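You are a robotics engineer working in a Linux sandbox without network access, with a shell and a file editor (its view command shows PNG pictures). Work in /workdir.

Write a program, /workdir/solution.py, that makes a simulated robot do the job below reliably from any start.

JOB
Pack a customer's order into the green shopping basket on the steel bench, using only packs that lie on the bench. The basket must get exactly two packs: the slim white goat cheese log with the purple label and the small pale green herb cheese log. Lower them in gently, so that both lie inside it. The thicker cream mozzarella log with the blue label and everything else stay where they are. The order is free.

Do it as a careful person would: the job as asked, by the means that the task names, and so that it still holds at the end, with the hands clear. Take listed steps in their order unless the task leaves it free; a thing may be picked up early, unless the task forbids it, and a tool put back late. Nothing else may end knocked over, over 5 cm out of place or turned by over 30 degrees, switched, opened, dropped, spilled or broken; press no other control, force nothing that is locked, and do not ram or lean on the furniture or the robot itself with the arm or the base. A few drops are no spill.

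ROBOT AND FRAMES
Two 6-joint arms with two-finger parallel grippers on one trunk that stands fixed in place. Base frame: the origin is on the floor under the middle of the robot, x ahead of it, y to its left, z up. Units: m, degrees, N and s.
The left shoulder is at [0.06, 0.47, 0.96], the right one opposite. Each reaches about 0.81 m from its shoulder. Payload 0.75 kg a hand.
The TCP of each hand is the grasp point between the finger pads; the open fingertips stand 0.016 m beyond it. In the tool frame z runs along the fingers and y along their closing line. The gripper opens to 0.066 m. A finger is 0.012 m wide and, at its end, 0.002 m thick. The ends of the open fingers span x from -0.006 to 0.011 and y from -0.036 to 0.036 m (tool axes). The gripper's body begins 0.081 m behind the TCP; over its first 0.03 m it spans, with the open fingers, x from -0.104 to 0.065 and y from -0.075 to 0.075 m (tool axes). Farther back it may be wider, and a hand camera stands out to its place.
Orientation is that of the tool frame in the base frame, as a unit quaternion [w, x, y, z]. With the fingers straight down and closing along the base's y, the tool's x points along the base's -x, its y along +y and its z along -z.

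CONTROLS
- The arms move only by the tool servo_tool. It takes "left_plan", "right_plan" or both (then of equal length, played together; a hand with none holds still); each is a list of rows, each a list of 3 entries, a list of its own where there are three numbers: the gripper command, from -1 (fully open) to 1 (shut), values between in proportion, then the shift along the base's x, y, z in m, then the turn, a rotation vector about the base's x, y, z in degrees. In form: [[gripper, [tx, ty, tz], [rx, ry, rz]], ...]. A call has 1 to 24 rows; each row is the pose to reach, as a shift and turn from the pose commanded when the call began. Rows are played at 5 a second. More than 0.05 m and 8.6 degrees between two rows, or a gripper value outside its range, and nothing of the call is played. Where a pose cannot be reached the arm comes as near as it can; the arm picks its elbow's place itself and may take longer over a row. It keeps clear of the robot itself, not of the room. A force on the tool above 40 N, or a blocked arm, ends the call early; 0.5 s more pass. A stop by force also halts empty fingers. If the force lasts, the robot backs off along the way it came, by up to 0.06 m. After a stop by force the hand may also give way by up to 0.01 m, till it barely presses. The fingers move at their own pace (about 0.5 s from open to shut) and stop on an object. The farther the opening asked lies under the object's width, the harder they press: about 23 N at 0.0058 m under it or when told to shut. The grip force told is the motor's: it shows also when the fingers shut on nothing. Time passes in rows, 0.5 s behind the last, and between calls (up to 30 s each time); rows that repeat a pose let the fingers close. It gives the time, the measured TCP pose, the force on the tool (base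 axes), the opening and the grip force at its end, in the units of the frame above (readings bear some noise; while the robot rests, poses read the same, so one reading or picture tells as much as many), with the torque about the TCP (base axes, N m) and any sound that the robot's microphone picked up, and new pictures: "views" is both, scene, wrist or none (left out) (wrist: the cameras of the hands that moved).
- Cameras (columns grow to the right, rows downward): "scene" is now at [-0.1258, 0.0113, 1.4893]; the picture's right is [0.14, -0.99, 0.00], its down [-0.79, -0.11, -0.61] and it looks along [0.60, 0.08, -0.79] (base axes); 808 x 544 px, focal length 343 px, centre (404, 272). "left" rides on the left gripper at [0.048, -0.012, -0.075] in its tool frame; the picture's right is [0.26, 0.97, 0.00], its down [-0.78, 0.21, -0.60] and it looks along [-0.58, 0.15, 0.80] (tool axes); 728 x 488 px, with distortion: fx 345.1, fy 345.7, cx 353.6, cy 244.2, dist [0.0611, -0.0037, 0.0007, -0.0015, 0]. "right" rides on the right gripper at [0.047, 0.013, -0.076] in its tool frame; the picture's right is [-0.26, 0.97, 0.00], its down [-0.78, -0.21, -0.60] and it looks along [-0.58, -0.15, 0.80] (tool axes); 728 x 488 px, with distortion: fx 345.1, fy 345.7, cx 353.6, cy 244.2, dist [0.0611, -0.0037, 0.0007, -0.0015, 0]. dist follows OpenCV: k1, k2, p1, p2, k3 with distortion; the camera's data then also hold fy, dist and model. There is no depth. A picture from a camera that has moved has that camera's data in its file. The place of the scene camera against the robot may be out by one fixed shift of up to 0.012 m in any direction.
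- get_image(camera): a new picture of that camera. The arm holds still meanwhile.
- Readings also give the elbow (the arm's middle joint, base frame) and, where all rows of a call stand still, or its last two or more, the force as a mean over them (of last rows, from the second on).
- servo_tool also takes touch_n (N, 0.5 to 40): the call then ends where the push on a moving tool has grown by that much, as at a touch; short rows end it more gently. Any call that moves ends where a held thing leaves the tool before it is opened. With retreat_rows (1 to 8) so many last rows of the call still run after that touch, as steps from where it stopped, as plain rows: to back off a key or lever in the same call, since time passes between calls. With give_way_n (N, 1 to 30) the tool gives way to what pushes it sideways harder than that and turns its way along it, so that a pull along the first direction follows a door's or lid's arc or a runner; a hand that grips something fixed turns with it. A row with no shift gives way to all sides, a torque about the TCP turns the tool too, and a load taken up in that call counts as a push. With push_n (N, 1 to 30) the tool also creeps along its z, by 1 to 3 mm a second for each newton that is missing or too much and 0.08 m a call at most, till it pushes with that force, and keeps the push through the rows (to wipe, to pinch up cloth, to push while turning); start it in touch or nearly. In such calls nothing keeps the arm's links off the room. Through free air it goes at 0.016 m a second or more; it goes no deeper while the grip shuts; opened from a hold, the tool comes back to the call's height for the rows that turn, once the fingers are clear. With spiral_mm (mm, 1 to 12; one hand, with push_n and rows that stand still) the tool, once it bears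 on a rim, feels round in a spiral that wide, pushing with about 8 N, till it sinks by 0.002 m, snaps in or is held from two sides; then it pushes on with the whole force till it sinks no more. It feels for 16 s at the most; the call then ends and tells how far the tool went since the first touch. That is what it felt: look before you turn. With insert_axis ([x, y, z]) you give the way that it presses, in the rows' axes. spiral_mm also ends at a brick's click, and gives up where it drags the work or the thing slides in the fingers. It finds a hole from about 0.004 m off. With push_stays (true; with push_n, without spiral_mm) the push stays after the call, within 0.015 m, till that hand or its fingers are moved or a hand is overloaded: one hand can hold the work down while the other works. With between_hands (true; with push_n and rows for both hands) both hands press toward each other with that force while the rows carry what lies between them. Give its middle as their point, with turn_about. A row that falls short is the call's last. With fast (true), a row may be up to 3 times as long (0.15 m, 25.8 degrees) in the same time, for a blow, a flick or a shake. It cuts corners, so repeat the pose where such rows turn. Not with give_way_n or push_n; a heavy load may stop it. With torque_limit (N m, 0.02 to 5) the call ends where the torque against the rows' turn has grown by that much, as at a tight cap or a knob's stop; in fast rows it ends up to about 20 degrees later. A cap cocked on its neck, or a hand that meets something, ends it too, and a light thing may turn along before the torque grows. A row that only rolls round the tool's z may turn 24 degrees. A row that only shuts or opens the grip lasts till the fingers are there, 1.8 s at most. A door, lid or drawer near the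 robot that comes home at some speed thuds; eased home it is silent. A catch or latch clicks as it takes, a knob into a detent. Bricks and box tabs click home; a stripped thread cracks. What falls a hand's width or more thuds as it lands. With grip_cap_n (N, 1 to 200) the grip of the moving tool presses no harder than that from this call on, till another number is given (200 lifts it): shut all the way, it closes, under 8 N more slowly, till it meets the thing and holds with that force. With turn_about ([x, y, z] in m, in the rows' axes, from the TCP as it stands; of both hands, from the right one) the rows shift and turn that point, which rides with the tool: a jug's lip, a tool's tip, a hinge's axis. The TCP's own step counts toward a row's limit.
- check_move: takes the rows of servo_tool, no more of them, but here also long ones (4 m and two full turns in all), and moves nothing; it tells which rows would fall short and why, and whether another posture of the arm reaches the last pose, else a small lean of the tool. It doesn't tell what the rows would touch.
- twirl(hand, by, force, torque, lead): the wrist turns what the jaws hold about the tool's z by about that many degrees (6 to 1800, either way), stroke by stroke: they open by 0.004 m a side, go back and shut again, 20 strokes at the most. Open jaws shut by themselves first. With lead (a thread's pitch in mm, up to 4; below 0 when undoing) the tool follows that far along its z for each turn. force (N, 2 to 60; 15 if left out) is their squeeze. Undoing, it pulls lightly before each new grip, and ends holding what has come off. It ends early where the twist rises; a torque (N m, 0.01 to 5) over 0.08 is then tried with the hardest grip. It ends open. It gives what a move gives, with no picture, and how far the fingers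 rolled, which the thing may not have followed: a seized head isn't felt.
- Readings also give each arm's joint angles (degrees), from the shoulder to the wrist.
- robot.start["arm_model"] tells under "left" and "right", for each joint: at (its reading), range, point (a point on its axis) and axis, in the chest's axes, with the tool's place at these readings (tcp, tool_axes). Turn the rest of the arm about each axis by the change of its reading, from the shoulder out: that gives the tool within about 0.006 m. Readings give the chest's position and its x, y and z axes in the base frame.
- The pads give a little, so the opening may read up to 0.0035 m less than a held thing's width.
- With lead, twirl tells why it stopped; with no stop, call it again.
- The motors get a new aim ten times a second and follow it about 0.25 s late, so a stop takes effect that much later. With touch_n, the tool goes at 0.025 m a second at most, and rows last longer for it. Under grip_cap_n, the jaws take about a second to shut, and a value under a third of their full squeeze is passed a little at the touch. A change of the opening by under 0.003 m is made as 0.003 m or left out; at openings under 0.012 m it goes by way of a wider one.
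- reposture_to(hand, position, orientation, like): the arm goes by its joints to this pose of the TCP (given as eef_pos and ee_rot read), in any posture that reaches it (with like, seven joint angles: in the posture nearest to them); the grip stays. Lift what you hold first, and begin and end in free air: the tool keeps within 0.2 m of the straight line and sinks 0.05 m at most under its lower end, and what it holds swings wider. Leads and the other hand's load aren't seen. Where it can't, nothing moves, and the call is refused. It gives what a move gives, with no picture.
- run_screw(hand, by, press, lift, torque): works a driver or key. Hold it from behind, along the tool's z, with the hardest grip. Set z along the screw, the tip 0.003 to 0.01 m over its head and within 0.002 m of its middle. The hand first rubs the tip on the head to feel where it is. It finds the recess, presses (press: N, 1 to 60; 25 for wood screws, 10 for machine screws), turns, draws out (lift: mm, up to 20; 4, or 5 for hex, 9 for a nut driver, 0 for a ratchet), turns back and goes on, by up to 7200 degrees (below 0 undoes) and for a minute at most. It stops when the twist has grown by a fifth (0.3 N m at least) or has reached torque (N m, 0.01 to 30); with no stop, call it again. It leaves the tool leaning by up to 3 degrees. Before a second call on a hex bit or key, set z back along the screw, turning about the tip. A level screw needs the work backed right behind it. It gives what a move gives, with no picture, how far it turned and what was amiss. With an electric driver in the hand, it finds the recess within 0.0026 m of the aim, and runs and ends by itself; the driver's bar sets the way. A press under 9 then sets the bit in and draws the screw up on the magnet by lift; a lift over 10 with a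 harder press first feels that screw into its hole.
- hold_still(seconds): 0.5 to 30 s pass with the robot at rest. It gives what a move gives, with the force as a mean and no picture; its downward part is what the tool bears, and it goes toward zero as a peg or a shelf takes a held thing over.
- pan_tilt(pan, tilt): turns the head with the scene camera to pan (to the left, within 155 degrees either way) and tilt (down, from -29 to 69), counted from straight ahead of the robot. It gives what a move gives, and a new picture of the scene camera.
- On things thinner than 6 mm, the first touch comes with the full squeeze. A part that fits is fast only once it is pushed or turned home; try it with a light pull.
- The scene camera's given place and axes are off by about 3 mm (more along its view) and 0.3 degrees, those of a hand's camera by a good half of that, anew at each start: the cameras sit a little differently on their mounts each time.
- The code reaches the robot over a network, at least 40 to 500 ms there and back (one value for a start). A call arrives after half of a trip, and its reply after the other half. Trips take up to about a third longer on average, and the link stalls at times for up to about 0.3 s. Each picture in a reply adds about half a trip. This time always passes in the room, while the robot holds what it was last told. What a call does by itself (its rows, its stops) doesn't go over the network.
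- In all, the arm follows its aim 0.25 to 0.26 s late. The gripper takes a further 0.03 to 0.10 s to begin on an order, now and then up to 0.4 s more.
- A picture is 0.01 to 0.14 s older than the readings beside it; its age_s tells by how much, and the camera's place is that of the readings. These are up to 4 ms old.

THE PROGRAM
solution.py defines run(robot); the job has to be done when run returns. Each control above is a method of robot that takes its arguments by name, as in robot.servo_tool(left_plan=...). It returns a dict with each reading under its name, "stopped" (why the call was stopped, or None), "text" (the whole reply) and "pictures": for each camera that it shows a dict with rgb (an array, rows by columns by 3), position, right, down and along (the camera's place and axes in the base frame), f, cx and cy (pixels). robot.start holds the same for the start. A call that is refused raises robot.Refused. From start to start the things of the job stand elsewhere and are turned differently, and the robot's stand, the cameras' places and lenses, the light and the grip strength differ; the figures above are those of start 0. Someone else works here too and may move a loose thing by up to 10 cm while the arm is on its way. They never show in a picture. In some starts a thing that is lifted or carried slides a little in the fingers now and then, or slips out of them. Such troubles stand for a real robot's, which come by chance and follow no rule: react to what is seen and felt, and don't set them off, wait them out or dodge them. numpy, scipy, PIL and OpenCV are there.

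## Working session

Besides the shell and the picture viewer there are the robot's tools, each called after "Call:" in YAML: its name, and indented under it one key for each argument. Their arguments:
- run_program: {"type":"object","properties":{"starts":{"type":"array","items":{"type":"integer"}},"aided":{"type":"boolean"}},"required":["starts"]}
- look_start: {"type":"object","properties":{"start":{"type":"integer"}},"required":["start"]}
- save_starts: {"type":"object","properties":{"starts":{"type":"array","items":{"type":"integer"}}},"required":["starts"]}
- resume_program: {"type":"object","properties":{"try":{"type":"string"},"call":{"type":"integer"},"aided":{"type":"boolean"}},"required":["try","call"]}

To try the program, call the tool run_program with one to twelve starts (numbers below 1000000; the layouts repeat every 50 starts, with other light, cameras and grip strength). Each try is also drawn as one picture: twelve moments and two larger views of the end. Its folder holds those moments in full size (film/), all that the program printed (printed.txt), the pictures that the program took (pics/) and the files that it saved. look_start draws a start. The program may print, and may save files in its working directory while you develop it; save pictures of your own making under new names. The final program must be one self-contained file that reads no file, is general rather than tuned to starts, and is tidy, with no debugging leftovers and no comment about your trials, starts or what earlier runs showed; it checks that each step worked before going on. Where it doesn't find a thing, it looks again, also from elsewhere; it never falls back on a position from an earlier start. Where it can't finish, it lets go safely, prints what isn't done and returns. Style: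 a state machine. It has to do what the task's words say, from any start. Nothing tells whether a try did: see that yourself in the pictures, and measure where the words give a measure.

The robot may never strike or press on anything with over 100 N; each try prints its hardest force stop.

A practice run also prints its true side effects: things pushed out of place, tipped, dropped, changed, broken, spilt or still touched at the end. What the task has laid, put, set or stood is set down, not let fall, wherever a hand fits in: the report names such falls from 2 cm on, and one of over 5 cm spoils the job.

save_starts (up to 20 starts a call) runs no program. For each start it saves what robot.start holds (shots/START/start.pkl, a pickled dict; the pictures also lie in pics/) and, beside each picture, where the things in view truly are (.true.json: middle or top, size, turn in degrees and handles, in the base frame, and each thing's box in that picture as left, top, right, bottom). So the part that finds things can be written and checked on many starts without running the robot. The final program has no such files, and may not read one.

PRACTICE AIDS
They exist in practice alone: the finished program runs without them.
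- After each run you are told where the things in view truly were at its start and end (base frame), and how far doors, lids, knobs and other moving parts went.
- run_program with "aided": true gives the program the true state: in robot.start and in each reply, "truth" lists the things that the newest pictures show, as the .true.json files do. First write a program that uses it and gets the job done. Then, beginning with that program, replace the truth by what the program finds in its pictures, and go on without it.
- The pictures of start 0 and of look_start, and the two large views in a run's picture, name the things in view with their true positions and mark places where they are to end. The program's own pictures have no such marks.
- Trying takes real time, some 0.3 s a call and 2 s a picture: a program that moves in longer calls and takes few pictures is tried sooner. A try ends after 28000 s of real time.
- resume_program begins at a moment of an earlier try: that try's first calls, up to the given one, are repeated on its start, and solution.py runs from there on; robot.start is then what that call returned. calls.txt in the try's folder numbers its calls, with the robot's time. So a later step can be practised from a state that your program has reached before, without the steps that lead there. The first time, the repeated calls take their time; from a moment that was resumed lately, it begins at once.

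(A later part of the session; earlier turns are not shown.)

View /tmp/a.png

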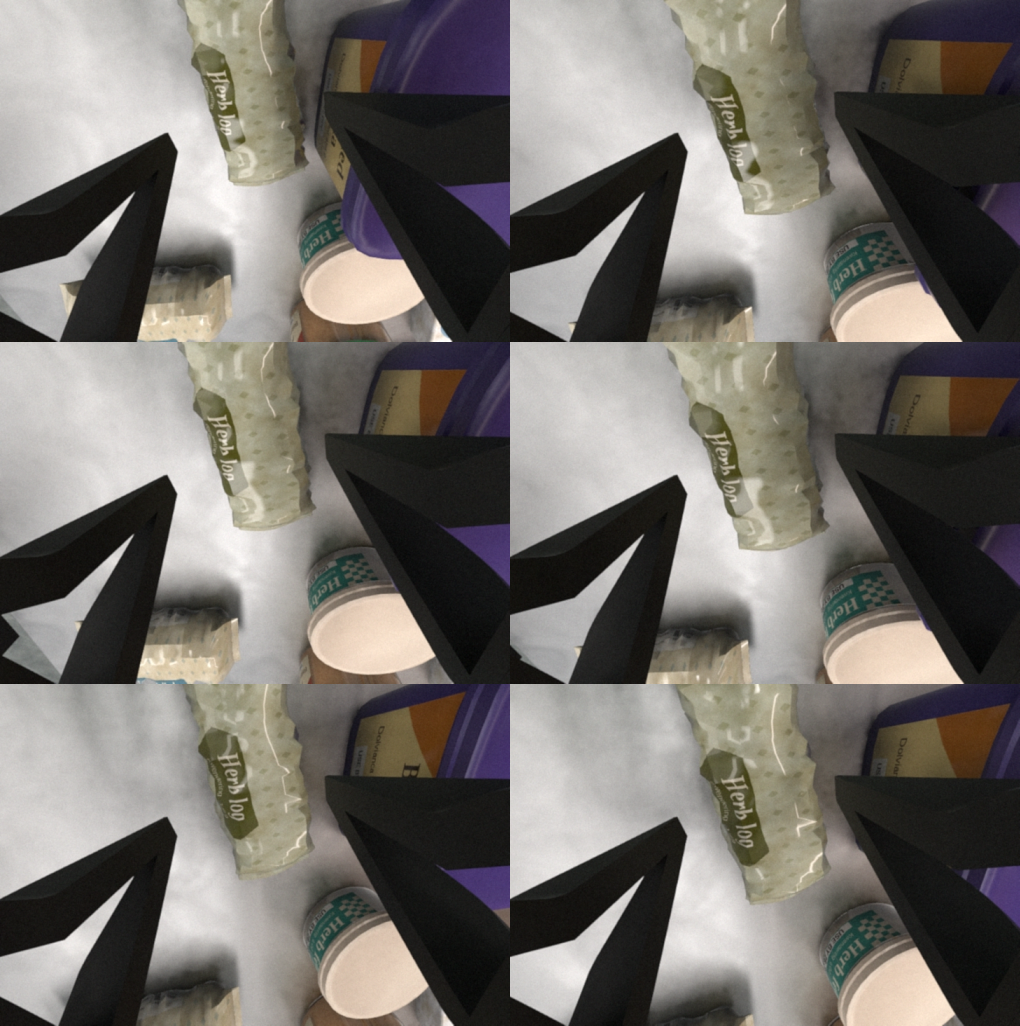

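```bash
cd /workdir && cat build.sh && wc -l src/*.py && cat src/a_head.py src/b_geom.py
```

```text
#!/bin/sh
cd /workdir; cat src/*.py > solution.py; [ "$1" = dev ] && cat dev/rec.py >> solution.py; python3 -m py_compile solution.py && wc -l solution.py
  106 src/a_head.py
  263 src/b_geom.py
  124 src/c1_camera.py
  167 src/c2_edges.py
   97 src/c3_logs.py
  154 src/d_plan.py
  200 src/e_arm.py
  310 src/f_job.py
 1421 total
"""Pack the goat cheese log and the herb cheese log into the shopping basket.

The scene camera finds the basket.  Each arm measures its own joint offsets from a few pictures of
its hand camera, finds its log by outline and label, and lowers it along a path planned against a
model of the basket.  Where the forearm would meet the rim first, the log goes to the other hand.
A log that is moved, slides or slips is looked for and picked up again.
Lengths are in metres and angles in radians; poses are 4 x 4 matrices in the base frame.
"""
from collections.abc import Callable
from dataclasses import dataclass, replace
from enum import Enum, auto
from functools import cache, cached_property
from itertools import combinations, product

import cv2
import numpy as np
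from scipy.optimize import differential_evolution
from scipy.spatial.transform import Rotation

DEG = np.pi / 180

# The workplace
BENCH_Z = 0.8
GOODS_X, GOODS_TOP_Z = 0.51, 0.89           # the room that the tubs at the back of the bench may take
BASKET_FLOOR_Z = 0.804
BASKET_TOP_Z = 1.041
WALL_TOP_Z = 1.03
FOOT_HALF = np.array([0.17, 0.105])         # half length and half width of the wall at the bench
WALL_FLARE = 0.032                          # how far the wall leans out up to the rim
LIP_HALF = np.array([0.215, 0.15])
HANDLE_HALF = np.array([0.209, 0.144])      # the centre line of the handles folded on the rim
HANDLE_Z, HANDLE_RADIUS, HANDLE_BEND, HANDLE_GAP = 1.034, 0.0035, 0.034, 0.04
LOG_TAPER = ((0, 0.05), (0.016, 0.65), (0.034, 1))      # the share of its height, that far from an end
LOG_ROUNDNESS = 0.7                         # of its section: 0 is a rectangle, 1 an ellipse

# The robot
UPPER_ARM, FOREARM, HAND = 0.3058, 0.3, 0.1997
UPPER_ARM_CRANK = 11.23 * DEG
JOINT_LOW = np.array([-100, -70, 36, -150, 20, -160]) * DEG
JOINT_HIGH = np.array([100, 66, 150, 150, 119, 160]) * DEG
FRICTION_LEAD = np.array([0.15, 0.65, 0.5, 0.1, 0.25, 0.1]) * DEG   # of a command over a turning joint
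FINGERTIP, FINGER_SPAN = 0.016, 0.036       # how far the open tips stand beyond the TCP, and to each side
FULL_OPENING = 0.066
OPEN, SHUT = -1.0, 1.0
SIDES = {"left": 1, "right": -1}
HAND_BOXES = (((-0.006, -0.038, -0.005), (0.011, 0.038, 0.016)),        # in the tool's frame
              ((-0.016, -0.05, -0.04), (0.02, 0.05, -0.005)),
              ((-0.03, -0.062, -0.072), (0.03, 0.062, -0.04)),
              ((-0.035, -0.076, -0.111), (0.035, 0.076, -0.072)),
              ((0.03, -0.028, -0.092), (0.065, 0.028, -0.06)),
              ((-0.105, -0.024, -0.135), (-0.03, 0.024, -0.088)),
              ((-0.032, -0.032, -0.2), (0.032, 0.032, -0.111)))
FINGER_WEDGE = np.array([(-0.009, -0.002, 0.019), (0.013, -0.002, 0.019),  # y counts from the pad
                         (-0.019, -0.002, -0.06), (0.029, 0.012, -0.038), (-0.01, 0.05, -0.05)])
FOREARM_BOXES = (((-0.02, -0.04, -0.125), (0.02, 0.04, 0.018)),         # from the wrist
                 ((-0.013, -0.022, -0.26), (0.013, 0.022, -0.125)))

# How the job is done
CONTACT_N = 16.0                            # an upward push that is more than the joints' friction
MOST_SETBACKS = 8                           # for each log
GRIP_DEPTH = 0.004                          # how far a log's middle lies beyond the TCP
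LOOSE_DEPTH = 0.022                         # the same, when it has nearly slid out
HELD_OPENING = (0.036, 0.062)
GENTLE_DROP = 0.02
CARRY_Z = 1.13
PARK = (0.22, 0.55, 1.16)                   # for the left arm; the right one mirrors it
STATIONS = np.array([                       # likewise: x, y, z, then yaw and leans in degrees
    (0.3, 0.47, 1.16, 0, 0, 0), (0.22, 0.38, 1.13, 0, 0, 0), (0.25, 0.52, 1, -10, 0, 0),
    (0.42, 0.55, 1.08, -25, 0, 0), (0.42, 0.42, 1.16, -65, -10, 0), (0.26, 0.3, 1.2, -45, -15, -15),
    (0.33, 0.16, 1.2, -35, -15, -15), (0.24, 0.36, 1.16, -15, 10, -10)])
HEAD_ANGLES = ((0, 47), (0, 40), (15, 52), (-15, 52))
BENCH_LOW, BENCH_HIGH = np.array([0.24, -0.85]), np.array([0.75, 0.85])     # the part within reach
LOOKOUTS = [np.array([x, sign * y, BENCH_Z])
            for x, y in ((0.4, 0.36), (0.33, 0.26), (0.42, 0.58), (0.56, 0.36), (0.3, 0.45)) for sign in (-1, 1)]
LOOK_RADIUS = 0.22
HOVER = 0.055                               # how far short of a log the hand stops for a last look
STANDOFF = 0.08                             # the same, before it takes a log from the other hand
HANDS_APART = 0.022                         # along a log that both hands hold
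BEST_SIGHT = np.array([0, -0.316, 0.949])   # the middle of a hand camera's view past the fingers
BASKET_SPREAD = np.array([0.02, 0.02, 0.01, 0, 0, 5 * DEG])
LOG_SPREAD = np.array([0.015, 0.015, 0.001, 0, 0, 12 * DEG])
MEETING_SPREAD = np.array([0.01, 0.01, 0.006, 3 * DEG, 5 * DEG, 5 * DEG])
HANDOVER_COST = 0.022                       # as much as a gap of 15 mm under a log that is let go
FEWEST_RAYS = 100                           # that have to meet their partners, for each camera
CALIBRATION_STAGES = [(degrees * DEG, reach) for degrees, reach in (    # for rays, and for the rim
    (4, 0), (2, 0), (1, 0), (0.5, 0), (0.3, 0), (0.2, 0.015), (0.2, 0.01), (0.2, 0.006), (0.2, 0.004), (0.2, 0.004))]


class Setback(Exception):
    """A step didn't work."""


@dataclass(frozen=True)
class Kind:
    name: str
    length: float
    width: float
    height: float
    label_tint: tuple       # the logarithms of red and of blue over green
    grip_n: float = 0.0


GOAT = Kind("goat cheese log", 0.15, 0.05, 0.042, (0.2, 0.28), grip_n=11.0)
HERB = Kind("herb cheese log", 0.13, 0.05, 0.042, (0.0, -0.5), grip_n=6.0)
MOZZARELLA = Kind("mozzarella log", 0.15, 0.064, 0.05, (-0.32, 0.14))
KINDS, ORDER = (GOAT, HERB, MOZZARELLA), (HERB, GOAT)


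# ------------------------------------------------------------------------------------- geometry

def ramp(value, zero_at, one_at):
    return np.clip((value - zero_at) / (one_at - zero_at), 0, 1)


def vector(x, y, z):
    return np.stack(np.broadcast_arrays(x, y, z), -1).astype(float)


def frame(position=(0, 0, 0), rotvec=(0, 0, 0)):
    """The pose of a position and a rotation vector; either may be a stack."""
    position, rotvec = np.broadcast_arrays(np.asarray(position, float), np.asarray(rotvec, float))
    pose = np.zeros(position.shape[:-1] + (4, 4))
    turns = Rotation.from_rotvec(np.array(rotvec).reshape(-1, 3)).as_matrix()
    pose[..., :3, :3] = turns.reshape(position.shape + (3,))
    pose[..., :3, 3] = position
    pose[..., 3, 3] = 1
    return pose


def shift(x=0, y=0, z=0):
    return frame(vector(x, y, z))


def turn(x=0, y=0, z=0):
    return frame(rotvec=vector(x, y, z))


def origin(pose):
    return pose[..., :3, 3]


def heading(pose):
    return np.arctan2(pose[..., 1, 0], pose[..., 0, 0])


def transform(pose, points):
    return points @ np.swapaxes(pose[..., :3, :3], -1, -2) + pose[..., None, :3, 3]


def rotation_between(start, end):
    """The rotation vector, in the base's axes, that turns one pose into the other."""
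    return Rotation.from_matrix(end[..., :3, :3] @ np.swapaxes(start[..., :3, :3], -1, -2)).as_rotvec()


def displaced(pose, by=(0, 0, 0), rotvec=(0, 0, 0)):
    """The pose shifted, and turned about its own origin, in the base's axes."""
    return frame(origin(pose) + by, rotvec) @ frame(-origin(pose)) @ pose


def turned_like(pose, other):
    """The pose of a thing with two like ends, the way round that is nearer to another pose."""
    return pose @ turn(z=np.pi * (pose[:3, 0] @ other[:3, 0] < 0))


def straight_path(start, end, steps=12):
    share = np.linspace(0, 1, steps + 1)[:, None]
    return displaced(start, share * (origin(end) - origin(start)), share * rotation_between(start, end))


def hanging_pose(position, yaw, lean=(0, 0, 0)):
    """A tool pose with the fingers down and the camera looking toward yaw, then leaned."""
    return frame(position, lean) @ turn(z=yaw) @ turn(y=np.pi)


def rounded_box_distance(x, y, half_x, half_y, radius):
    """Signed distance to a rectangle with round corners."""
    x, y = np.abs(x) - half_x + radius, np.abs(y) - half_y + radius
    return np.hypot(np.maximum(x, 0), np.maximum(y, 0)) + np.minimum(np.maximum(x, y), 0) - radius


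def prism_distance(sideways, upward):
    """Signed distance to a prism, from those to its side and to its top."""
    return (np.hypot(np.maximum(sideways, 0), np.maximum(upward, 0))
            + np.minimum(np.maximum(sideways, upward), 0))


def edge_points(boxes, spacing):
    """Points along the edges of boxes."""
    points = []
    for low, high in boxes:
        axes = [np.linspace(a, b, int(np.ceil((b - a) / spacing)) + 1) for a, b in zip(low, high)]
        grid = np.array(list(product(*axes)))
        points.append(grid[((grid == low) | (grid == high)).sum(1) >= 2])
    return np.vstack(points)


def resampled(line, count):
    """Evenly spaced points on a closed line."""
    line = np.vstack([line, line[:1]])
    run = np.r_[0, np.cumsum(np.linalg.norm(np.diff(line, axis=0), axis=1))]
    spots = np.linspace(0, run[-1], count, endpoint=False)
    return np.stack([np.interp(spots, run, column) for column in line.T], 1)


def rounded_loop(half, radius, z, count):
    """Evenly spaced points on a level rectangle with round corners, anticlockwise."""
    angles = (np.arange(32) + 0.5) * np.pi / 16
    round_about = np.c_[np.cos(angles), np.sin(angles)]
    loop = np.sign(round_about) * (half - radius) + radius * round_about
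    return resampled(np.c_[loop, np.full(len(loop), z)], count)


PLAIN_HOLD = shift(z=GRIP_DEPTH)
HAND_POINTS = edge_points(HAND_BOXES, 0.035)
FOREARM_POINTS = edge_points(FOREARM_BOXES, 0.02)
HANDLE_LINE = rounded_loop(HANDLE_HALF, HANDLE_BEND, HANDLE_Z, 160)


@dataclass
class Log:
    """A cheese log; its pose has x along its length."""
    kind: Kind
    pose: np.ndarray

    def distance(self, points):
        x, y, z = np.moveaxis(transform(np.linalg.inv(self.pose), points), -1, 0)
        sideways = rounded_box_distance(x, y, self.kind.length / 2, self.kind.width / 2, 0.005)
        return prism_distance(sideways, z - self.kind.height / 2)

    def landed(self, floor_z):
        """The same log, lying flat on a floor below."""
        x, y, _ = np.moveaxis(origin(self.pose), -1, 0)
        return replace(self, pose=frame(vector(x, y, floor_z + self.kind.height / 2), vector(0, 0, heading(self.pose))))

    def lies_like(self, other):
        apart = np.linalg.norm(origin(self.pose) - origin(other.pose))
        return apart < 0.02 and abs(self.pose[:3, 0] @ other.pose[:3, 0]) > np.cos(12 * DEG)

    def gap_to(self, other):
        """The room between two logs that lie on one floor."""
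        spine = vector(np.linspace(-1, 1, 9) * (self.kind.length / 2 - 0.018), 0, 0)
        return other.distance(transform(self.pose, spine)).min(-1) - self.kind.width / 2

    def outline(self, view):
        """Points on the log's silhouette that the view shows, and its normals there."""
        points = log_points(self.kind)
        hull = cv2.convexHull(view.project(transform(self.pose, points)).astype(np.float32), returnPoints=False)
        points = resampled(points[hull.ravel()], 80)
        pixels = view.project(transform(self.pose, points))
        shown = sample(view.usable, pixels) > 0.99
        return points[shown], outward_normals(pixels, pixels.mean(0))[shown]

    @staticmethod
    def edge_strength(view, pixels, normals):
        xx, xy, yy = np.moveaxis(sample(view.creases, pixels), -1, 0)
        x, y = normals.T
        return (xx * x * x + 2 * xy * x * y + yy * y * y) * (1 - 0.8 * sample(view.busy, pixels + 7 * normals))


@cache
def log_points(kind):
    """Points on a log's wrapper: a rounded tube that is crimped flat at both ends."""
    angles = np.linspace(0, 2 * np.pi, 16, endpoint=False)
    y = np.sign(np.cos(angles)) * np.abs(np.cos(angles)) ** LOG_ROUNDNESS * kind.width / 2
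    z = np.sign(np.sin(angles)) * np.abs(np.sin(angles)) ** LOG_ROUNDNESS * kind.height / 2
    return np.vstack([vector(end * (kind.length / 2 - inset), y, z * swell)
                      for end in (-1, 1) for inset, swell in LOG_TAPER])


@cache
def log_face(kind):
    """Closely spaced points on the side of a log's wrapper that faces -z."""
    x, y = np.mgrid[-kind.length / 2:kind.length / 2:0.0025, -0.02:0.021:0.0025].reshape(2, -1)
    swell = np.interp(kind.length / 2 - np.abs(x), *np.transpose(LOG_TAPER))
    arch = (1 - np.abs(2 * y / kind.width) ** (2 / LOG_ROUNDNESS)) ** (LOG_ROUNDNESS / 2)
    return vector(x, y, -kind.height / 2 * swell * arch)


@dataclass
class Site:
    """A patch of level floor for logs: its middle, its half sizes, and the clearance of points above it."""
    pose: np.ndarray
    half: tuple
    room: Callable

    @property
    def floor_z(self):
        return self.pose[2, 3]


@dataclass
class Basket:
    """The basket; its pose has x along its length and z = 0 on the floor of the room."""
    pose: np.ndarray

    def _wall_distance(self, points):
        x, y, z = np.moveaxis(transform(np.linalg.inv(self.pose), points), -1, 0)
        flare = WALL_FLARE * np.clip((z - BENCH_Z) / (WALL_TOP_Z - BENCH_Z), 0, 1)
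        return x, y, z, rounded_box_distance(x, y, FOOT_HALF[0] + flare, FOOT_HALF[1] + flare, 0.035)

    def room_outside(self, points):
        """Clearance of points that have to stay beside or above the basket."""
        x, y, z, wall = self._wall_distance(points)
        lip = rounded_box_distance(x, y, *LIP_HALF, 0.045)
        return np.minimum(prism_distance(wall, z - BASKET_TOP_Z),
                          prism_distance(lip, np.abs(z - BASKET_TOP_Z + 0.016) - 0.016))

    def room_inside(self, points):
        """Clearance of points that have to stay in or above the basket."""
        _, _, z, wall = self._wall_distance(points)
        return prism_distance(-wall - 0.002, z - BASKET_TOP_Z)

    def contains(self, spot):
        """Whether a spot lies in the basket or above its mouth."""
        return self._wall_distance(spot[None])[3][0] < 0

    @property
    def inside(self):
        return Site(self.pose @ shift(z=BASKET_FLOOR_Z), (0.14, 0.08), self.room_inside)

    def beside(self, sign):
        """The bench to the left or to the right of the basket."""
        return Site(shift(0.37, self.pose[1, 3] + sign * 0.36, BENCH_Z), (0.05, 0.06), self.room_outside)

    def site_under(self, spot):
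        return self.inside if self.contains(spot) else self.beside(np.sign(spot[1] - self.pose[1, 3]))

    def outline(self, view):
        """Points on the inner edge of the handles that lie on the rim, and its normals in the view."""
        eye = origin(np.linalg.inv(self.pose) @ view.pose)
        aside = np.cross(np.roll(HANDLE_LINE, -1, 0) - np.roll(HANDLE_LINE, 1, 0), HANDLE_LINE - eye)
        points = HANDLE_LINE + HANDLE_RADIUS * aside / np.linalg.norm(aside, axis=1, keepdims=True)
        pixels = view.project(transform(self.pose, points))
        normals = outward_normals(pixels, view.project(transform(self.pose, points * (0.98, 0.98, 1))))
        shown = (np.abs(points[:, 0]) > HANDLE_GAP) & (sample(view.usable, pixels) > 0.99)
        return points[shown], normals[shown]

    @staticmethod
    def edge_strength(view, pixels, normals):
        drop = sample(view.green, pixels - 1.5 * normals) - sample(view.green, pixels + 1.5 * normals)
        return np.maximum(drop, 0) * sample(view.dark, pixels + 2 * normals)


# ----------------------------------------------------------------------------------- kinematics

def link_frames(shoulder, joints):
    """The forearm's frame at the wrist and the tool's frame, for joint angles."""
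    waist, lift, elbow, roll, pitch, twist = np.moveaxis(joints, -1, 0)
    upper = frame(shoulder, vector(0, 0, waist)) @ turn(y=lift + UPPER_ARM_CRANK)
    forearm = (upper @ frame((0, 0, UPPER_ARM), vector(0, elbow - UPPER_ARM_CRANK, 0))
               @ frame((0, 0, FOREARM), vector(0, 0, roll)))
    return forearm, forearm @ turn(y=pitch) @ frame((0, 0, HAND), vector(0, 0, twist))


def solve_joints(shoulder, pose):
    """The joint angles, elbow up, for a tool pose, and by how much they overstep their ranges."""
    x, y, z = np.moveaxis(origin(pose) - HAND * pose[..., :3, 2] - shoulder, -1, 0)
    distance = np.sqrt(x * x + y * y + z * z)
    span = np.clip(distance, 0.05, UPPER_ARM + FOREARM - 1e-6)
    waist, slope = np.arctan2(y, x), np.arctan2(np.hypot(x, y), z)
    upper = slope - np.arccos((UPPER_ARM ** 2 + span ** 2 - FOREARM ** 2) / (2 * UPPER_ARM * span))
    fore = slope + np.arccos((FOREARM ** 2 + span ** 2 - UPPER_ARM ** 2) / (2 * FOREARM * span))
    wrist = turn(y=-fore) @ turn(z=-waist) @ pose
    joints = np.stack([waist, upper - UPPER_ARM_CRANK, fore - upper + UPPER_ARM_CRANK,
                       np.arctan2(wrist[..., 1, 2], wrist[..., 0, 2]),
                       np.arccos(np.clip(wrist[..., 2, 2], -1, 1)),
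                       np.arctan2(wrist[..., 2, 1], -wrist[..., 2, 0])], -1)
    excess = np.abs(joints - np.clip(joints, JOINT_LOW, JOINT_HIGH)).sum(-1)
    return joints, excess + 10 * np.abs(distance - span)
```

```bash
cd /workdir && cat src/d_plan.py src/e_arm.py
```

```text
# ------------------------------------------------------------------------------------- planning

def search(cost, bounds, rounds):
    """The best parameters within bounds, for a cost that takes one row for each parameter."""
    return differential_evolution(cost, bounds, popsize=14, maxiter=rounds, tol=1e-4, seed=0, polish=False,
                                  vectorized=True, updating="deferred").x


def crowding(clearance, least):
    """The cost of a clearance: steep below the least that is wanted, and slight up to 2 cm more."""
    return 6 * np.maximum(least - clearance, 0) + 5 * np.maximum(least + 0.02 - clearance, 0) ** 2


def grasp_pose(flip, pitch, roll, aside):
    """The tool's pose in a log's frame, aside of its middle toward the hand's camera, with both tips off the floor."""
    depth = GRIP_DEPTH + np.maximum(FINGER_SPAN * np.abs(np.sin(roll)) - 0.006, 0)
    return turn(z=np.pi * flip) @ shift(x=-aside) @ turn(x=roll) @ turn(y=np.pi + pitch) @ shift(z=-depth)


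class Planner:
    """Finds tool poses and paths for one arm and one log, either beside the basket or inside it."""

    def __init__(self, arm, kind, room, neighbours):
        self.arm, self.kind, self.room, self.neighbours = arm, kind, room, neighbours
        half = np.array([kind.length, kind.width, kind.height / 2]) / 2
        self.log_points = edge_points([(-half, half)], 0.05)

    def clearances(self, poses, held):
        """Those of hand, forearm and held log to the basket, that to other logs, and the joints' excess."""
        hand, forearm, excess = self.arm.body_points(poses)
        log = transform(poses @ held, self.log_points)
        to_logs = np.min([other.distance(np.concatenate([hand, log], -2)).min(-1) for other in self.neighbours]
                         + [np.ones_like(excess)], axis=0)
        return self.room(hand).min(-1), self.room(forearm).min(-1), self.room(log).min(-1), to_logs, excess

    def cost(self, poses, held):
        hand, forearm, log, to_logs, excess = self.clearances(poses, held)
        return (crowding(hand, 0.012) + crowding(forearm, 0.007) + crowding(log, 0.007)
                + 0.4 * crowding(to_logs, 0.004) + excess)

    def way_out(self, target, start, held):
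        """A path from a target pose straight to a start above it, and on in a bow up to carrying height."""
        share = np.linspace(0, 1, 13)[:, None]

        def paths(p):
            straight, bow = p[:4].T[..., None, :], p[4:].T[..., None, :]
            x, y, lean_x, lean_y = np.moveaxis(share * straight + 4 * share * (1 - share) * bow, -1, 0)
            return displaced(start, vector(x, y, share[:, 0] * (CARRY_Z - start[2, 3])), vector(lean_x, lean_y, 0))

        def cost(p):
            effort = 0.2 * (p[[0, 1, 4, 5]] ** 2).sum(0) + 0.01 * (p[[2, 3, 6, 7]] ** 2).sum(0)
            poses = paths(p)[:, 1:]
            over_rim = transform(poses[:, -1] @ held, self.log_points)[..., 2].min(-1) - BASKET_TOP_Z
            return self.cost(poses, held).sum(-1) / 3 + crowding(over_rim, 0.03) + effort

        bounds = [(-0.12, 0.12)] * 2 + [(-0.7, 0.7)] * 2 + [(-0.03, 0.03)] * 2 + [(-0.2, 0.2)] * 2
        path = paths(search(cost, bounds, 30))
        hand, forearm, _, _, excess = self.clearances(path, held)
        if min(hand.min(), forearm.min()) < 0.003 or excess.max() > 0.1:
            raise Setback("there is no room for the hand")
        return np.concatenate([target[None], path])

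    def grasp(self, log_pose, aside, failed):
        """The tool's pose in the log's frame that leaves the hand most room, and is unlike the failed poses."""
        flip, pitch, roll = np.array(list(product((0, 1), np.arange(-40, 41, 5) * DEG, np.arange(-27, 28, 3) * DEG))).T
        grasps = grasp_pose(flip, pitch, roll, aside)
        poses, held = log_pose @ grasps, np.linalg.inv(grasps)
        twist = solve_joints(self.arm.shoulder, poses)[0][:, 5]
        body = transform(poses, HAND_POINTS[HAND_POINTS[:, 2] < -0.05])
        to_goods = prism_distance(GOODS_X - body[..., 0], body[..., 2] - GOODS_TOP_Z).min(-1)
        cost = (self.cost(poses, held) + self.cost(poses @ shift(z=-HOVER), held) + 0.4 * crowding(to_goods, 0.004)
                + 0.04 * pitch ** 2 + 0.3 * roll ** 2 + 0.0003 * twist ** 2)
        for pose in failed:
            apart = np.c_[(origin(poses) - origin(pose)) / 0.03, rotation_between(pose, poses) / (15 * DEG)]
            cost += 0.03 * np.exp(-(apart ** 2).sum(1))
        return grasps[np.argmin(cost)]


def plan_releases(site, loads, neighbours):
    """How to lay logs down on a site in turn: the cost of it all, and the tool's pose for the first.

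    A load is an arm, a kind of log, and that log's pose in the tool's frame.
    """
    def outcome(p):
        lying, total, tools = list(neighbours), 0, []
        for (arm, kind, held), (x, y, yaw, lean_x, lean_y, gap) in zip(loads, np.split(p, len(loads))):
            spot = origin(site.pose @ shift(x, y, kind.height / 2 + gap))
            tool = hanging_pose(spot, yaw, vector(lean_x, lean_y, 0)) @ frame(-origin(held))
            log = tool @ held
            landed = Log(kind, log).landed(site.floor_z)
            tips = transform(tool, vector(0, (-FINGER_SPAN, FINGER_SPAN), FINGERTIP))[..., 2].min(-1)
            total = (total + Planner(arm, kind, site.room, lying).cost(tool, held)
                     + sum(crowding(landed.gap_to(other), 0.006) for other in lying)
                     + gap + 30 * gap ** 2 + 0.03 * log[..., 2, 0] ** 2 + 0.08 * log[..., 2, 1] ** 2
                     + 6 * np.maximum(site.floor_z + 0.002 - tips, 0)
                     + 0.02 * np.linalg.norm(origin(tool) - arm.shoulder, axis=-1))
            lying.append(landed)
            tools.append(tool)
        return total, tools[0]

    bounds = ([(-half, half) for half in (*site.half, np.pi, 0.5, 0.5)] + [(0, 0.07)]) * len(loads)
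    return outcome(search(lambda p: outcome(p)[0], bounds, 100 * len(loads)))


def plan_look(arm, target, room):
    """A tool pose at carrying height from which the hand's camera sees a spot well, between the fingers."""
    def poses(p):
        return hanging_pose(vector(*p[:3]), p[3], vector(p[4], p[5], 0))

    def cost(p):
        tool = poses(p)
        camera = tool @ arm.mount
        sight = target - origin(camera)
        distance = np.linalg.norm(sight, axis=-1)
        off_aim = 1 - (camera[:, :3, :3] @ BEST_SIGHT * sight).sum(-1) / distance
        blocked = crowding(room(target - np.linspace(0.1, 1, 20)[:, None] * sight[:, None]).min(-1), 0.04)
        joints, excess = solve_joints(arm.shoulder, tool)
        return (3 * off_aim + 0.3 * distance + 0.2 * sight[:, 2] / distance + 0.2 * blocked + 2 * excess
                + 0.03 * (p[4] ** 2 + p[5] ** 2) + 0.002 * joints[:, 5] ** 2)

    bounds = [(0.2, 0.55), (target[1] - 0.25, target[1] + 0.25), (CARRY_Z, 1.25), (-np.pi, np.pi)] + [(-0.6, 0.6)] * 2
    return poses(search(cost, bounds, 50))


def plan_meeting(giver, taker, held):
    """The pose of a log, above the basket's rim, at which two hands can face each other on it."""
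    def poses(p):
        x, y, z, yaw, tilt, roll = p
        return shift(x, y, z) @ turn(z=yaw) @ turn(x=giver.sign * np.pi / 2 + tilt) @ turn(z=roll)

    def cost(p):
        log = poses(p)
        total = 0.01 * log[:, 2, 0] ** 2 + 0.05 * p[3] ** 2 + 0.05 * p[4] ** 2 + 0.1 * p[2]
        for arm, tool in (giver, log @ np.linalg.inv(held)), (taker, facing_grasp(log, held)):
            for standoff in 0, STANDOFF:
                pose = tool @ shift(z=-standoff)
                hand, forearm, excess = arm.body_points(pose)
                joints = solve_joints(arm.shoulder, pose)[0]
                off_middle = (2 * joints - JOINT_LOW - JOINT_HIGH) / (JOINT_HIGH - JOINT_LOW)
                lowest = np.minimum(hand[..., 2].min(-1), forearm[..., 2].min(-1))
                total = total + excess + crowding(lowest - BASKET_TOP_Z, 0.04) + 0.02 * (off_middle ** 6).sum(-1)
        return total

    bounds = [(0.36, 0.5), (-0.06, 0.06), (1.14, 1.3), (-0.25, 0.25), (-0.25, 0.25), (-4, 4)]
    return poses(search(cost, bounds, 80))


def facing_grasp(log_pose, held):
    """The pose of a second hand on a log, from the far side and back to back with the fingers that hold it."""
    middle, axis = origin(held), held[:3, 0]
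    between = middle - axis * (middle[0] + HANDS_APART / 2) / axis[0]
    return log_pose @ np.linalg.inv(held) @ frame(between, (0, np.pi, 0)) @ shift(HANDS_APART / 2, 0, -GRIP_DEPTH)


# ---------------------------------------------------------------------------------------- robot

class Rig:
    """The robot's controls, and the newest of its readings."""

    def __init__(self, robot):
        self.robot, self.reply = robot, dict(robot.start)

    def call(self, control, **arguments):
        reply = getattr(self.robot, control)(**arguments)
        self.reply.update(reply)
        return reply


class Head:
    """The scene camera's carrier.  Its errors are a shift and a turn in the base's axes."""
    spread = np.r_[[0.007] * 3, [0.3 * DEG] * 3]

    def __init__(self, rig):
        self.rig, self.errors = rig, np.zeros(6)

    @staticmethod
    def camera_pose(view, errors):
        return displaced(view.given, errors[:3], errors[3:])

    @staticmethod
    def clear_pixels(view):
        return np.ones(view.rgb.shape[:2], bool)

    def look(self):
        return View(self.rig.call("get_image", camera="scene")["pictures"]["scene"], self)

    def look_toward(self, pan, tilt):
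        return View(self.rig.call("pan_tilt", pan=pan, tilt=tilt)["pictures"]["scene"], self)


class Arm:
    """One arm.  Its poses are true ones: the readings with the joints' offsets taken out.

    Its errors are those six offsets, then the shift and the turn of its camera on the mount.
    """
    spread = np.r_[np.array([1.2, 1.2, 1.2, 4, 2, 2]) * DEG, [0.0015] * 3, [0.2 * DEG] * 3]

    def __init__(self, rig, side):
        self.rig, self.side, self.sign = rig, side, SIDES[side]
        self.shoulder = np.add(rig.reply["arm_model"][side]["point"][1], rig.reply["chest position"])
        self.errors, self.lead = np.zeros(12), np.zeros(6)
        self.reading = self._read()
        self.mount = np.linalg.inv(self.reading) @ View(rig.reply["pictures"][side], self).given
        self.grip = OPEN
        self.way = None         # the poses from its work out to free air, while it is between them

    def _read(self):
        w, x, y, z = self.rig.reply[self.side + "_ee_rot"]
        return frame(self.rig.reply[self.side + "_eef_pos"], Rotation.from_quat([x, y, z, w]).as_rotvec())

    def _joints(self, poses):
        return solve_joints(self.shoulder, poses)[0]

    def _tool(self, joints):
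        return link_frames(self.shoulder, joints)[1]

    @property
    def pose(self):
        return self._tool(self._joints(self.reading) + self.errors[:6])

    @property
    def opening(self):
        return self.rig.reply[self.side + "_width"]

    @property
    def holds(self):
        presses = self.grip == SHUT and self.rig.reply[self.side + "_gripper_force"] > 1
        return presses and HELD_OPENING[0] < self.opening < HELD_OPENING[1]

    def camera_pose(self, view, errors):
        tool = self._tool(self._joints(view.given @ np.linalg.inv(self.mount)) + errors[:6])
        return tool @ self.mount @ frame(errors[6:9], errors[9:])

    def clear_pixels(self, view):
        clear = np.ones(view.rgb.shape[:2], np.uint8)
        for sign in -1, 1:
            corners = view.project((FINGER_WEDGE + (0, view.opening / 2, 0)) * (1, sign, 1), self.mount)
            cv2.fillConvexPoly(clear, cv2.convexHull(corners.astype(np.int32)), 0)
        return clear > 0

    def body_points(self, poses):
        """Points on the hand and on the forearm at tool poses, and the joints' excess there."""
        joints, excess = solve_joints(self.shoulder, poses)
        forearm = link_frames(self.shoulder, joints)[0]
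        return transform(poses, HAND_POINTS), transform(forearm, FOREARM_POINTS), excess

    def look(self):
        view = View(self.rig.call("get_image", camera=self.side)["pictures"][self.side], self, self.opening)
        self.reading = view.given @ np.linalg.inv(self.mount)
        return view

    def follow(self, path, speed):
        """Move the tool from where it is through a path of poses, speeding up and slowing down gently."""
        joints = np.vstack([self._joints(self.reading), self._joints(path) - self.errors[:6]])
        commands = self._tool(self._leading(joints))
        steps, turns = np.diff(origin(commands), axis=0), rotation_between(commands[:-1], commands[1:])
        rows_per_step = np.maximum(np.linalg.norm(steps, axis=1) / (speed / 5),
                                   np.linalg.norm(turns, axis=1) / min(7.5 * DEG, speed)) + 1e-6
        run = np.r_[0, np.cumsum(rows_per_step)]
        count = int(np.ceil(run[-1])) + 2
        pace = np.minimum(np.minimum(np.arange(1, count + 1), np.arange(count, 0, -1)), 3)
        spots = np.interp(np.cumsum(pace) / pace.sum() * run[-1], run, np.arange(len(run)))
        index = np.minimum(spots.astype(int), len(steps) - 1)
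        share = (spots - index)[:, None]
        start, poses = commands[0], displaced(commands[index], share * steps[index], share * turns[index])
        for rows in np.array_split(poses, -(-count // 24)):
            shifts, turns = origin(rows) - origin(start), rotation_between(start, rows) / DEG
            self._play([[self.grip, a.tolist(), b.tolist()] for a, b in zip(shifts, turns)])
            start = rows[-1]
        if self.distance_to(path[-1]) > 0.04:
            raise Setback(f"the {self.side} arm fell short")

    def _leading(self, joints):
        """The joint commands for a path: against friction, each leads its joint the way it turns."""
        commands = [joints[0] + self.lead]
        for start, end in zip(joints, joints[1:]):
            for spot in np.linspace(start, end, 7)[1:]:
                self.lead = np.clip(self.lead + (end - start), -FRICTION_LEAD, FRICTION_LEAD)
                commands.append(spot + self.lead)
        return np.array(commands)

    def _play(self, plan, **options):
        stopped = self.rig.call("servo_tool", **{self.side + "_plan": plan}, **options)["stopped"]
        self.reading = self._read()
        if stopped:
            self.lead = np.zeros(6)
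            raise Setback(f"the {self.side} arm {stopped}")

    def distance_to(self, pose):
        return np.linalg.norm(origin(self.pose) - origin(pose))

    def step_to(self, pose, speed=0.06):
        """Go to a pose in a straight line."""
        self.follow(straight_path(self.pose, pose, 6)[1:], speed)

    def swing_to(self, pose):
        """Go to a pose by the joints, through free air, without sagging on the way."""
        joints = np.linspace(self._joints(self.pose), self._joints(pose), 17)
        path = self._tool(joints)
        lowest = transform(path, HAND_POINTS)[..., 2].min(-1)
        sag = np.maximum(np.linspace(lowest[0], lowest[-1], 17) - lowest, 0)
        joints[:, 1] -= sag / np.linalg.norm((origin(path) - self.shoulder)[:, :2], axis=1)
        self.way = None
        self.follow(self._tool(joints[1:]), 0.2)

    def enter(self, way):
        """Go to the free end of a new way."""
        self.swing_to(way[-1])
        self.way = way

    def go_to_index(self, index):
        """Follow the way, in or out, to one of its poses."""
        here = np.argmin([self.distance_to(pose) for pose in self.way])
        indices = np.arange(len(self.way))
        ahead = indices[here + 1:index + 1] if index > here else indices[index:here][::-1]
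        self.follow(self.way[ahead if len(ahead) else [index]], 0.1)

    def go_out(self):
        if self.way is not None:
            self.go_to_index(len(self.way) - 1)

    def ease_to(self, pose, direction, standoffs, limit_n=np.inf):
        """Come up to a pose in short steps, each of which takes up the error of the last."""
        for standoff in standoffs:
            self.step_to(displaced(pose, -standoff * np.asarray(direction)), 0.04)
            if self.rig.reply[self.side + "_wrist_force"][2] > limit_n:
                raise Setback(f"the {self.side} hand came down on something")

    def park(self):
        self.swing_to(hanging_pose(np.multiply(PARK, (1, self.sign, 1)), 0))

    def withdraw(self):
        self.open()
        self.go_out()
        self.park()

    def look_around(self):
        """Views from the stations on this arm's side."""
        views = []
        for *position, yaw, lean_x, lean_y in STATIONS * (1, self.sign, 1, self.sign * DEG, self.sign * DEG, DEG):
            self.swing_to(hanging_pose(position, yaw, (lean_x, lean_y, 0)))
            views.append(self.look())
        self.park()
        return views

    def shut(self, grip_n):
        self.grip = SHUT
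        self._play([[SHUT, [0, 0, 0], [0, 0, 0]]] * 7, grip_cap_n=grip_n)

    def open(self):
        self.grip = OPEN
        self._play([[OPEN, [0, 0, 0], [0, 0, 0]]] * 3)
```

```bash
cd /workdir && cat src/f_job.py
```

```text
# ------------------------------------------------------------------------------------------ job

class State(Enum):
    SURVEY = auto()
    CALIBRATE = auto()
    SEARCH = auto()
    CHOOSE = auto()
    APPROACH = auto()
    GRASP = auto()
    LIFT = auto()
    HAND_OVER = auto()
    CARRY = auto()
    SET_ASIDE = auto()
    LOWER = auto()
    RELEASE = auto()
    RECOVER = auto()
    FINISH = auto()
    DONE = auto()


class Job:
    """The state machine: each state is the method of its name, and gives the next state."""

    def __init__(self, robot):
        self.rig = Rig(robot)
        self.head = Head(self.rig)
        self.arms = self.left, self.right = [Arm(self.rig, side) for side in SIDES]
        self.basket = None
        self.calibrated = False
        self.logs = {}                      # each kind of log, where it was last seen or would land
        self.sighted = set()                # the kinds that were seen since a hand last went for them
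        self.slipped = set()                # the kinds that fell, and weren't laid down since
        self.setbacks = dict.fromkeys(ORDER, 0)
        self.placers = {}                   # the arm that is to lower each kind
        self.kind = ORDER[0]                # the log that is being packed,
        self.arm = self.left                # the arm that is at work on it,
        self.grasp_pose = None              # the tool's planned pose in the log's frame,
        self.failed_grasps = []
        self.hold = None                    # and how it sits in the hand

    def step(self, state):
        try:
            return getattr(self, state.name.lower())()
        except (Setback, self.rig.robot.Refused, ValueError, cv2.error) as setback:
            self.note_setback(setback)
            return State.RECOVER if self.setbacks[self.kind] < MOST_SETBACKS + 4 else State.FINISH

    def note_setback(self, reason):
        print(f"Setback: {reason}.")
        self.setbacks[self.kind] += 1

    # What is known

    @property
    def missing(self):
        return [kind for kind in ORDER if kind not in self.sighted]

    @property
    def packed(self):
        return [kind for kind in ORDER if kind in self.sighted and self.basket.contains(origin(self.logs[kind].pose))]

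    def neighbours(self, kind):
        return [log for log in self.logs.values() if log.kind != kind]

    def arm_beside(self, spot):
        return self.left if spot[1] > origin(self.basket.pose)[1] else self.right

    def other(self, arm):
        return self.right if arm is self.left else self.left

    def believable(self, sighting, in_basket):
        """A log is known by its label; one that was seen before also by its shape, near its last place."""
        log, last = sighting.log, self.logs.get(sighting.log.kind)
        if self.basket.contains(origin(log.pose)) != in_basket or (log.kind in self.packed and not in_basket):
            return False
        if sighting.labelled:
            return True
        return (log.kind in self.missing and last and np.linalg.norm(origin(log.pose) - origin(last.pose)) < 0.25
                and all(log.gap_to(other) > -0.02 for other in self.neighbours(log.kind)))

    def look_at(self, spot, ratings):
        """Look at a spot from above, and note the logs that are seen better than their ratings so far."""
        site, arm = self.basket.site_under(spot), self.arm_beside(spot)
        arm.swing_to(plan_look(arm, spot, site.room))
        view = arm.look()
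        arm.park()
        for kind in KINDS:
            for sighting in sight_logs(view, kind, spot, LOOK_RADIUS, site.floor_z, self.logs.get(kind)):
                if sighting.rating > ratings.get(kind, 0) and self.believable(sighting, self.basket.contains(spot)):
                    self.logs[kind], ratings[kind] = sighting.log, sighting.rating
                    self.sighted.add(kind)

    def basket_has_moved(self):
        """Check the basket's place.  What lies in it goes along with it."""
        basket = find_basket(self.head.look())
        if basket is None:
            return False
        pose = turned_like(basket.pose, self.basket.pose)
        if np.abs(transform(pose, HANDLE_LINE) - transform(self.basket.pose, HANDLE_LINE)).max() < 0.008:
            return False
        for kind in self.packed:
            self.logs[kind] = Log(kind, pose @ np.linalg.inv(self.basket.pose) @ self.logs[kind].pose)
        self.basket = Basket(pose)
        return True

    def note_held_log(self):
        """Note where the log in the hand would land, and give its height above there."""
        log = Log(self.kind, self.arm.pose @ self.hold.pose)
        self.logs[self.kind] = log.landed(self.basket.site_under(origin(log.pose)).floor_z)
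        return log.pose[2, 3] - self.logs[self.kind].pose[2, 3]

    def check_hold(self):
        view = self.arm.look()
        if not self.arm.holds:
            raise Setback(f"the {self.kind.name} has slipped")
        self.hold.update(view)

    def bring_above(self, site, later_loads=()):
        """Take the log to the top of a way down to its place on a site."""
        neighbours = self.neighbours(self.kind)
        _, target = plan_releases(site, [(self.arm, self.kind, self.hold.pose), *later_loads], neighbours)
        planner = Planner(self.arm, self.kind, site.room, neighbours)
        self.arm.enter(planner.way_out(target, displaced(target, (0, 0, 0.03)), self.hold.pose))
        self.check_hold()

    # The states

    def survey(self):
        for arm in self.arms:
            arm.park()
        for pan, tilt in HEAD_ANGLES:
            self.basket = find_basket(self.head.look_toward(pan, tilt))
            if self.basket:
                return State.CALIBRATE
        raise Setback("the basket isn't to be seen")

    def calibrate(self):
        views = [self.head.look()] + self.right.look_around() + self.left.look_around()
        self.basket, rays = calibrate(views, self.basket)
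        if rays < FEWEST_RAYS or support(self.basket, views[:1]) < 0.4:
            for carrier in self.head, *self.arms:
                carrier.errors = np.zeros_like(carrier.errors)
            raise Setback("the cameras don't agree")
        self.calibrated = True
        return State.SEARCH

    def search(self):
        """Look where the missing logs were last, then all over; the more setbacks, the more looks."""
        spots = [origin(self.logs[kind].pose) for kind in self.missing if kind in self.logs]
        inside = list(origin(self.basket.inside.pose @ shift(x=(0, -0.1, 0.1))))
        spots += inside + LOOKOUTS if any(map(self.basket.contains, spots)) else LOOKOUTS + inside
        fewest, ratings = self.setbacks[self.kind] if self.logs else 2, {}
        for count, spot in enumerate(spots):
            if not self.missing and (count >= fewest or self.kind in self.packed):
                break
            self.look_at(spot, ratings)
        return State.CHOOSE

    def choose(self):
        """Settle the next log, and for each log the arm that lowers it."""
        self.basket_has_moved()
        kinds = [kind for kind in ORDER
                 if kind in self.sighted and kind not in self.packed and self.setbacks[kind] < MOST_SETBACKS]
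        if not kinds:
            return State.FINISH
        pickers = [self.arm_beside(origin(self.logs[kind].pose)) for kind in kinds]
        least, placers = np.inf, pickers
        for arms in [pickers] + [[arm] * len(kinds) for arm in self.arms if [arm] * len(kinds) != pickers]:
            handovers = HANDOVER_COST * sum(arm is not picker for arm, picker in zip(arms, pickers))
            if handovers + 0.01 * len(kinds) < least:
                loads = [(arm, kind, PLAIN_HOLD) for arm, kind in zip(arms, kinds)]
                cost = handovers + plan_releases(self.basket.inside, loads, self.logs.values())[0]
                if cost < least:
                    least, placers = cost, arms
        self.kind, self.arm, self.placers = kinds[0], pickers[0], dict(zip(kinds, placers))
        return State.APPROACH

    def approach(self):
        log = self.logs[self.kind]
        self.sighted.remove(self.kind)
        planner = Planner(self.arm, self.kind, self.basket.room_outside, self.neighbours(self.kind))
        aside = 0 if self.placers[self.kind] is self.arm else HANDS_APART / 2
        self.grasp_pose = planner.grasp(log.pose, aside, self.failed_grasps)
        target = log.pose @ self.grasp_pose
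        self.failed_grasps.append(target)
        self.arm.enter(planner.way_out(target, target @ shift(z=-HOVER), np.linalg.inv(self.grasp_pose)))
        self.arm.go_to_index(5)
        sightings = sight_logs(self.arm.look(), self.kind, origin(log.pose), 0.06, BENCH_Z, log)
        if not sightings or not sightings[0].log.lies_like(log):
            raise Setback(f"the {self.kind.name} isn't where it was")
        self.logs[self.kind] = Log(self.kind, turned_like(sightings[0].log.pose, log.pose))
        self.arm.go_to_index(1)
        return State.GRASP

    def grasp(self):
        for standoffs in (0.045, 0.036), (0.027, 0.018, 0.009, 0):
            sighting = Sighting.near(self.logs[self.kind], self.arm.look())
            if sighting.rating < 0 or not sighting.log.lies_like(self.logs[self.kind]):
                raise Setback(f"the {self.kind.name} isn't under the hand")
            self.logs[self.kind] = sighting.log
            self.arm.way[0] = target = sighting.log.pose @ self.grasp_pose
            self.arm.ease_to(target, target[:3, 2], standoffs, CONTACT_N)
        self.arm.shut(self.kind.grip_n)
        view = self.arm.look()
        if not self.arm.holds:
            raise Setback(f"the fingers missed the {self.kind.name}")
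        self.hold = Hold(self.kind, np.linalg.inv(self.arm.pose) @ self.logs[self.kind].pose, view)
        self.failed_grasps.clear()
        return State.LIFT

    def lift(self):
        """Lift the log; if it slides nearly out, put it back for a new grip."""
        for index in 1, len(self.arm.way) - 1:
            self.arm.go_to_index(index)
            self.check_hold()
            if self.hold.loose and self.setbacks[self.kind] < MOST_SETBACKS / 2:
                self.note_setback(f"the {self.kind.name} has slid in the fingers")
                return State.LOWER
        return State.CARRY if self.placers[self.kind] is self.arm else State.HAND_OVER

    def hand_over(self):
        giver, taker = self.arm, self.other(self.arm)
        meeting = plan_meeting(giver, taker, self.hold.pose)
        for arm, pose in (taker, facing_grasp(meeting, self.hold.pose)), (giver, meeting @ np.linalg.inv(self.hold.pose)):
            arm.enter(pose @ shift(z=(0, -STANDOFF)))
        giver.step_to(giver.way[0])
        self.check_hold()
        held = self.hold.pose
        log = Log(self.kind, giver.pose @ held)
        for standoff in STANDOFF, HOVER:
            taker.step_to(facing_grasp(log.pose, held) @ shift(z=-standoff))
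            log = fitted(log, [taker.look()], MEETING_SPREAD, (0.016, 0.012, 0.008, 0.006, 0.004))
        target = facing_grasp(log.pose, held)
        taker.way = target @ shift(z=(0, -STANDOFF))
        taker.ease_to(target, target[:3, 2], (0.04, 0.025, 0.01, 0))
        taker.shut(self.kind.grip_n)
        self.hold.update(giver.look())
        view = taker.look()
        if not taker.holds:
            raise Setback(f"the second hand missed the {self.kind.name}")
        pose = log.pose @ np.linalg.inv(held) @ self.hold.pose
        self.arm, self.hold = taker, Hold(self.kind, np.linalg.inv(taker.pose) @ pose, view)
        giver.withdraw()
        self.check_hold()
        return State.CARRY

    def carry(self):
        self.basket_has_moved()
        later_loads = [(arm, kind, PLAIN_HOLD) for kind, arm in self.placers.items() if kind != self.kind]
        self.bring_above(self.basket.inside, later_loads)
        if self.basket_has_moved():
            self.note_setback("the basket has moved")
            return State.CARRY if self.setbacks[self.kind] < MOST_SETBACKS else State.SET_ASIDE
        return State.LOWER

    def set_aside(self):
        self.bring_above(self.basket.beside(self.arm.sign))
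        return State.LOWER

    def lower(self):
        """Take the log down the arm's way, and stop short by as much as it has slid."""
        self.arm.go_to_index(1)
        self.check_hold()
        target, above = self.arm.way[:2]
        direction = (origin(target) - origin(above)) / np.linalg.norm(origin(target) - origin(above))
        middle = origin(target @ self.hold.pose)
        sunk = max(self.basket.site_under(middle).floor_z + self.kind.height / 2 - middle[2], 0)
        self.arm.ease_to(target, direction, np.array([0.02, 0.012, 0.005, 0]) - sunk / direction[2], CONTACT_N)
        return State.RELEASE

    def release(self):
        self.check_hold()
        self.note_held_log()
        self.hold = None
        self.slipped.discard(self.kind)
        self.arm.withdraw()
        return State.SEARCH

    def recover(self):
        """Get the hands clear.  A log that is still held is first laid down."""
        self.other(self.arm).withdraw()
        if self.hold:
            self.arm.shut(self.kind.grip_n)
            height = self.note_held_log()
            if self.arm.holds and height < GENTLE_DROP:
                return State.RELEASE
            if self.arm.holds:
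                self.arm.go_out()
                return State.SET_ASIDE
            self.hold = None
            if height > GENTLE_DROP:
                self.slipped.add(self.kind)
        self.arm.withdraw()
        return State.SEARCH if self.calibrated else State.SURVEY

    def finish(self):
        for kind in ORDER:
            if kind not in self.packed:
                print(f"Not done: the {kind.name} isn't seen in the basket.")
            elif kind in self.slipped:
                print(f"Not done gently: the {kind.name} slipped into the basket.")
        return State.DONE


def run(robot):
    job, state = Job(robot), State.SURVEY
    while state is not State.DONE:
        state = job.step(state)
```

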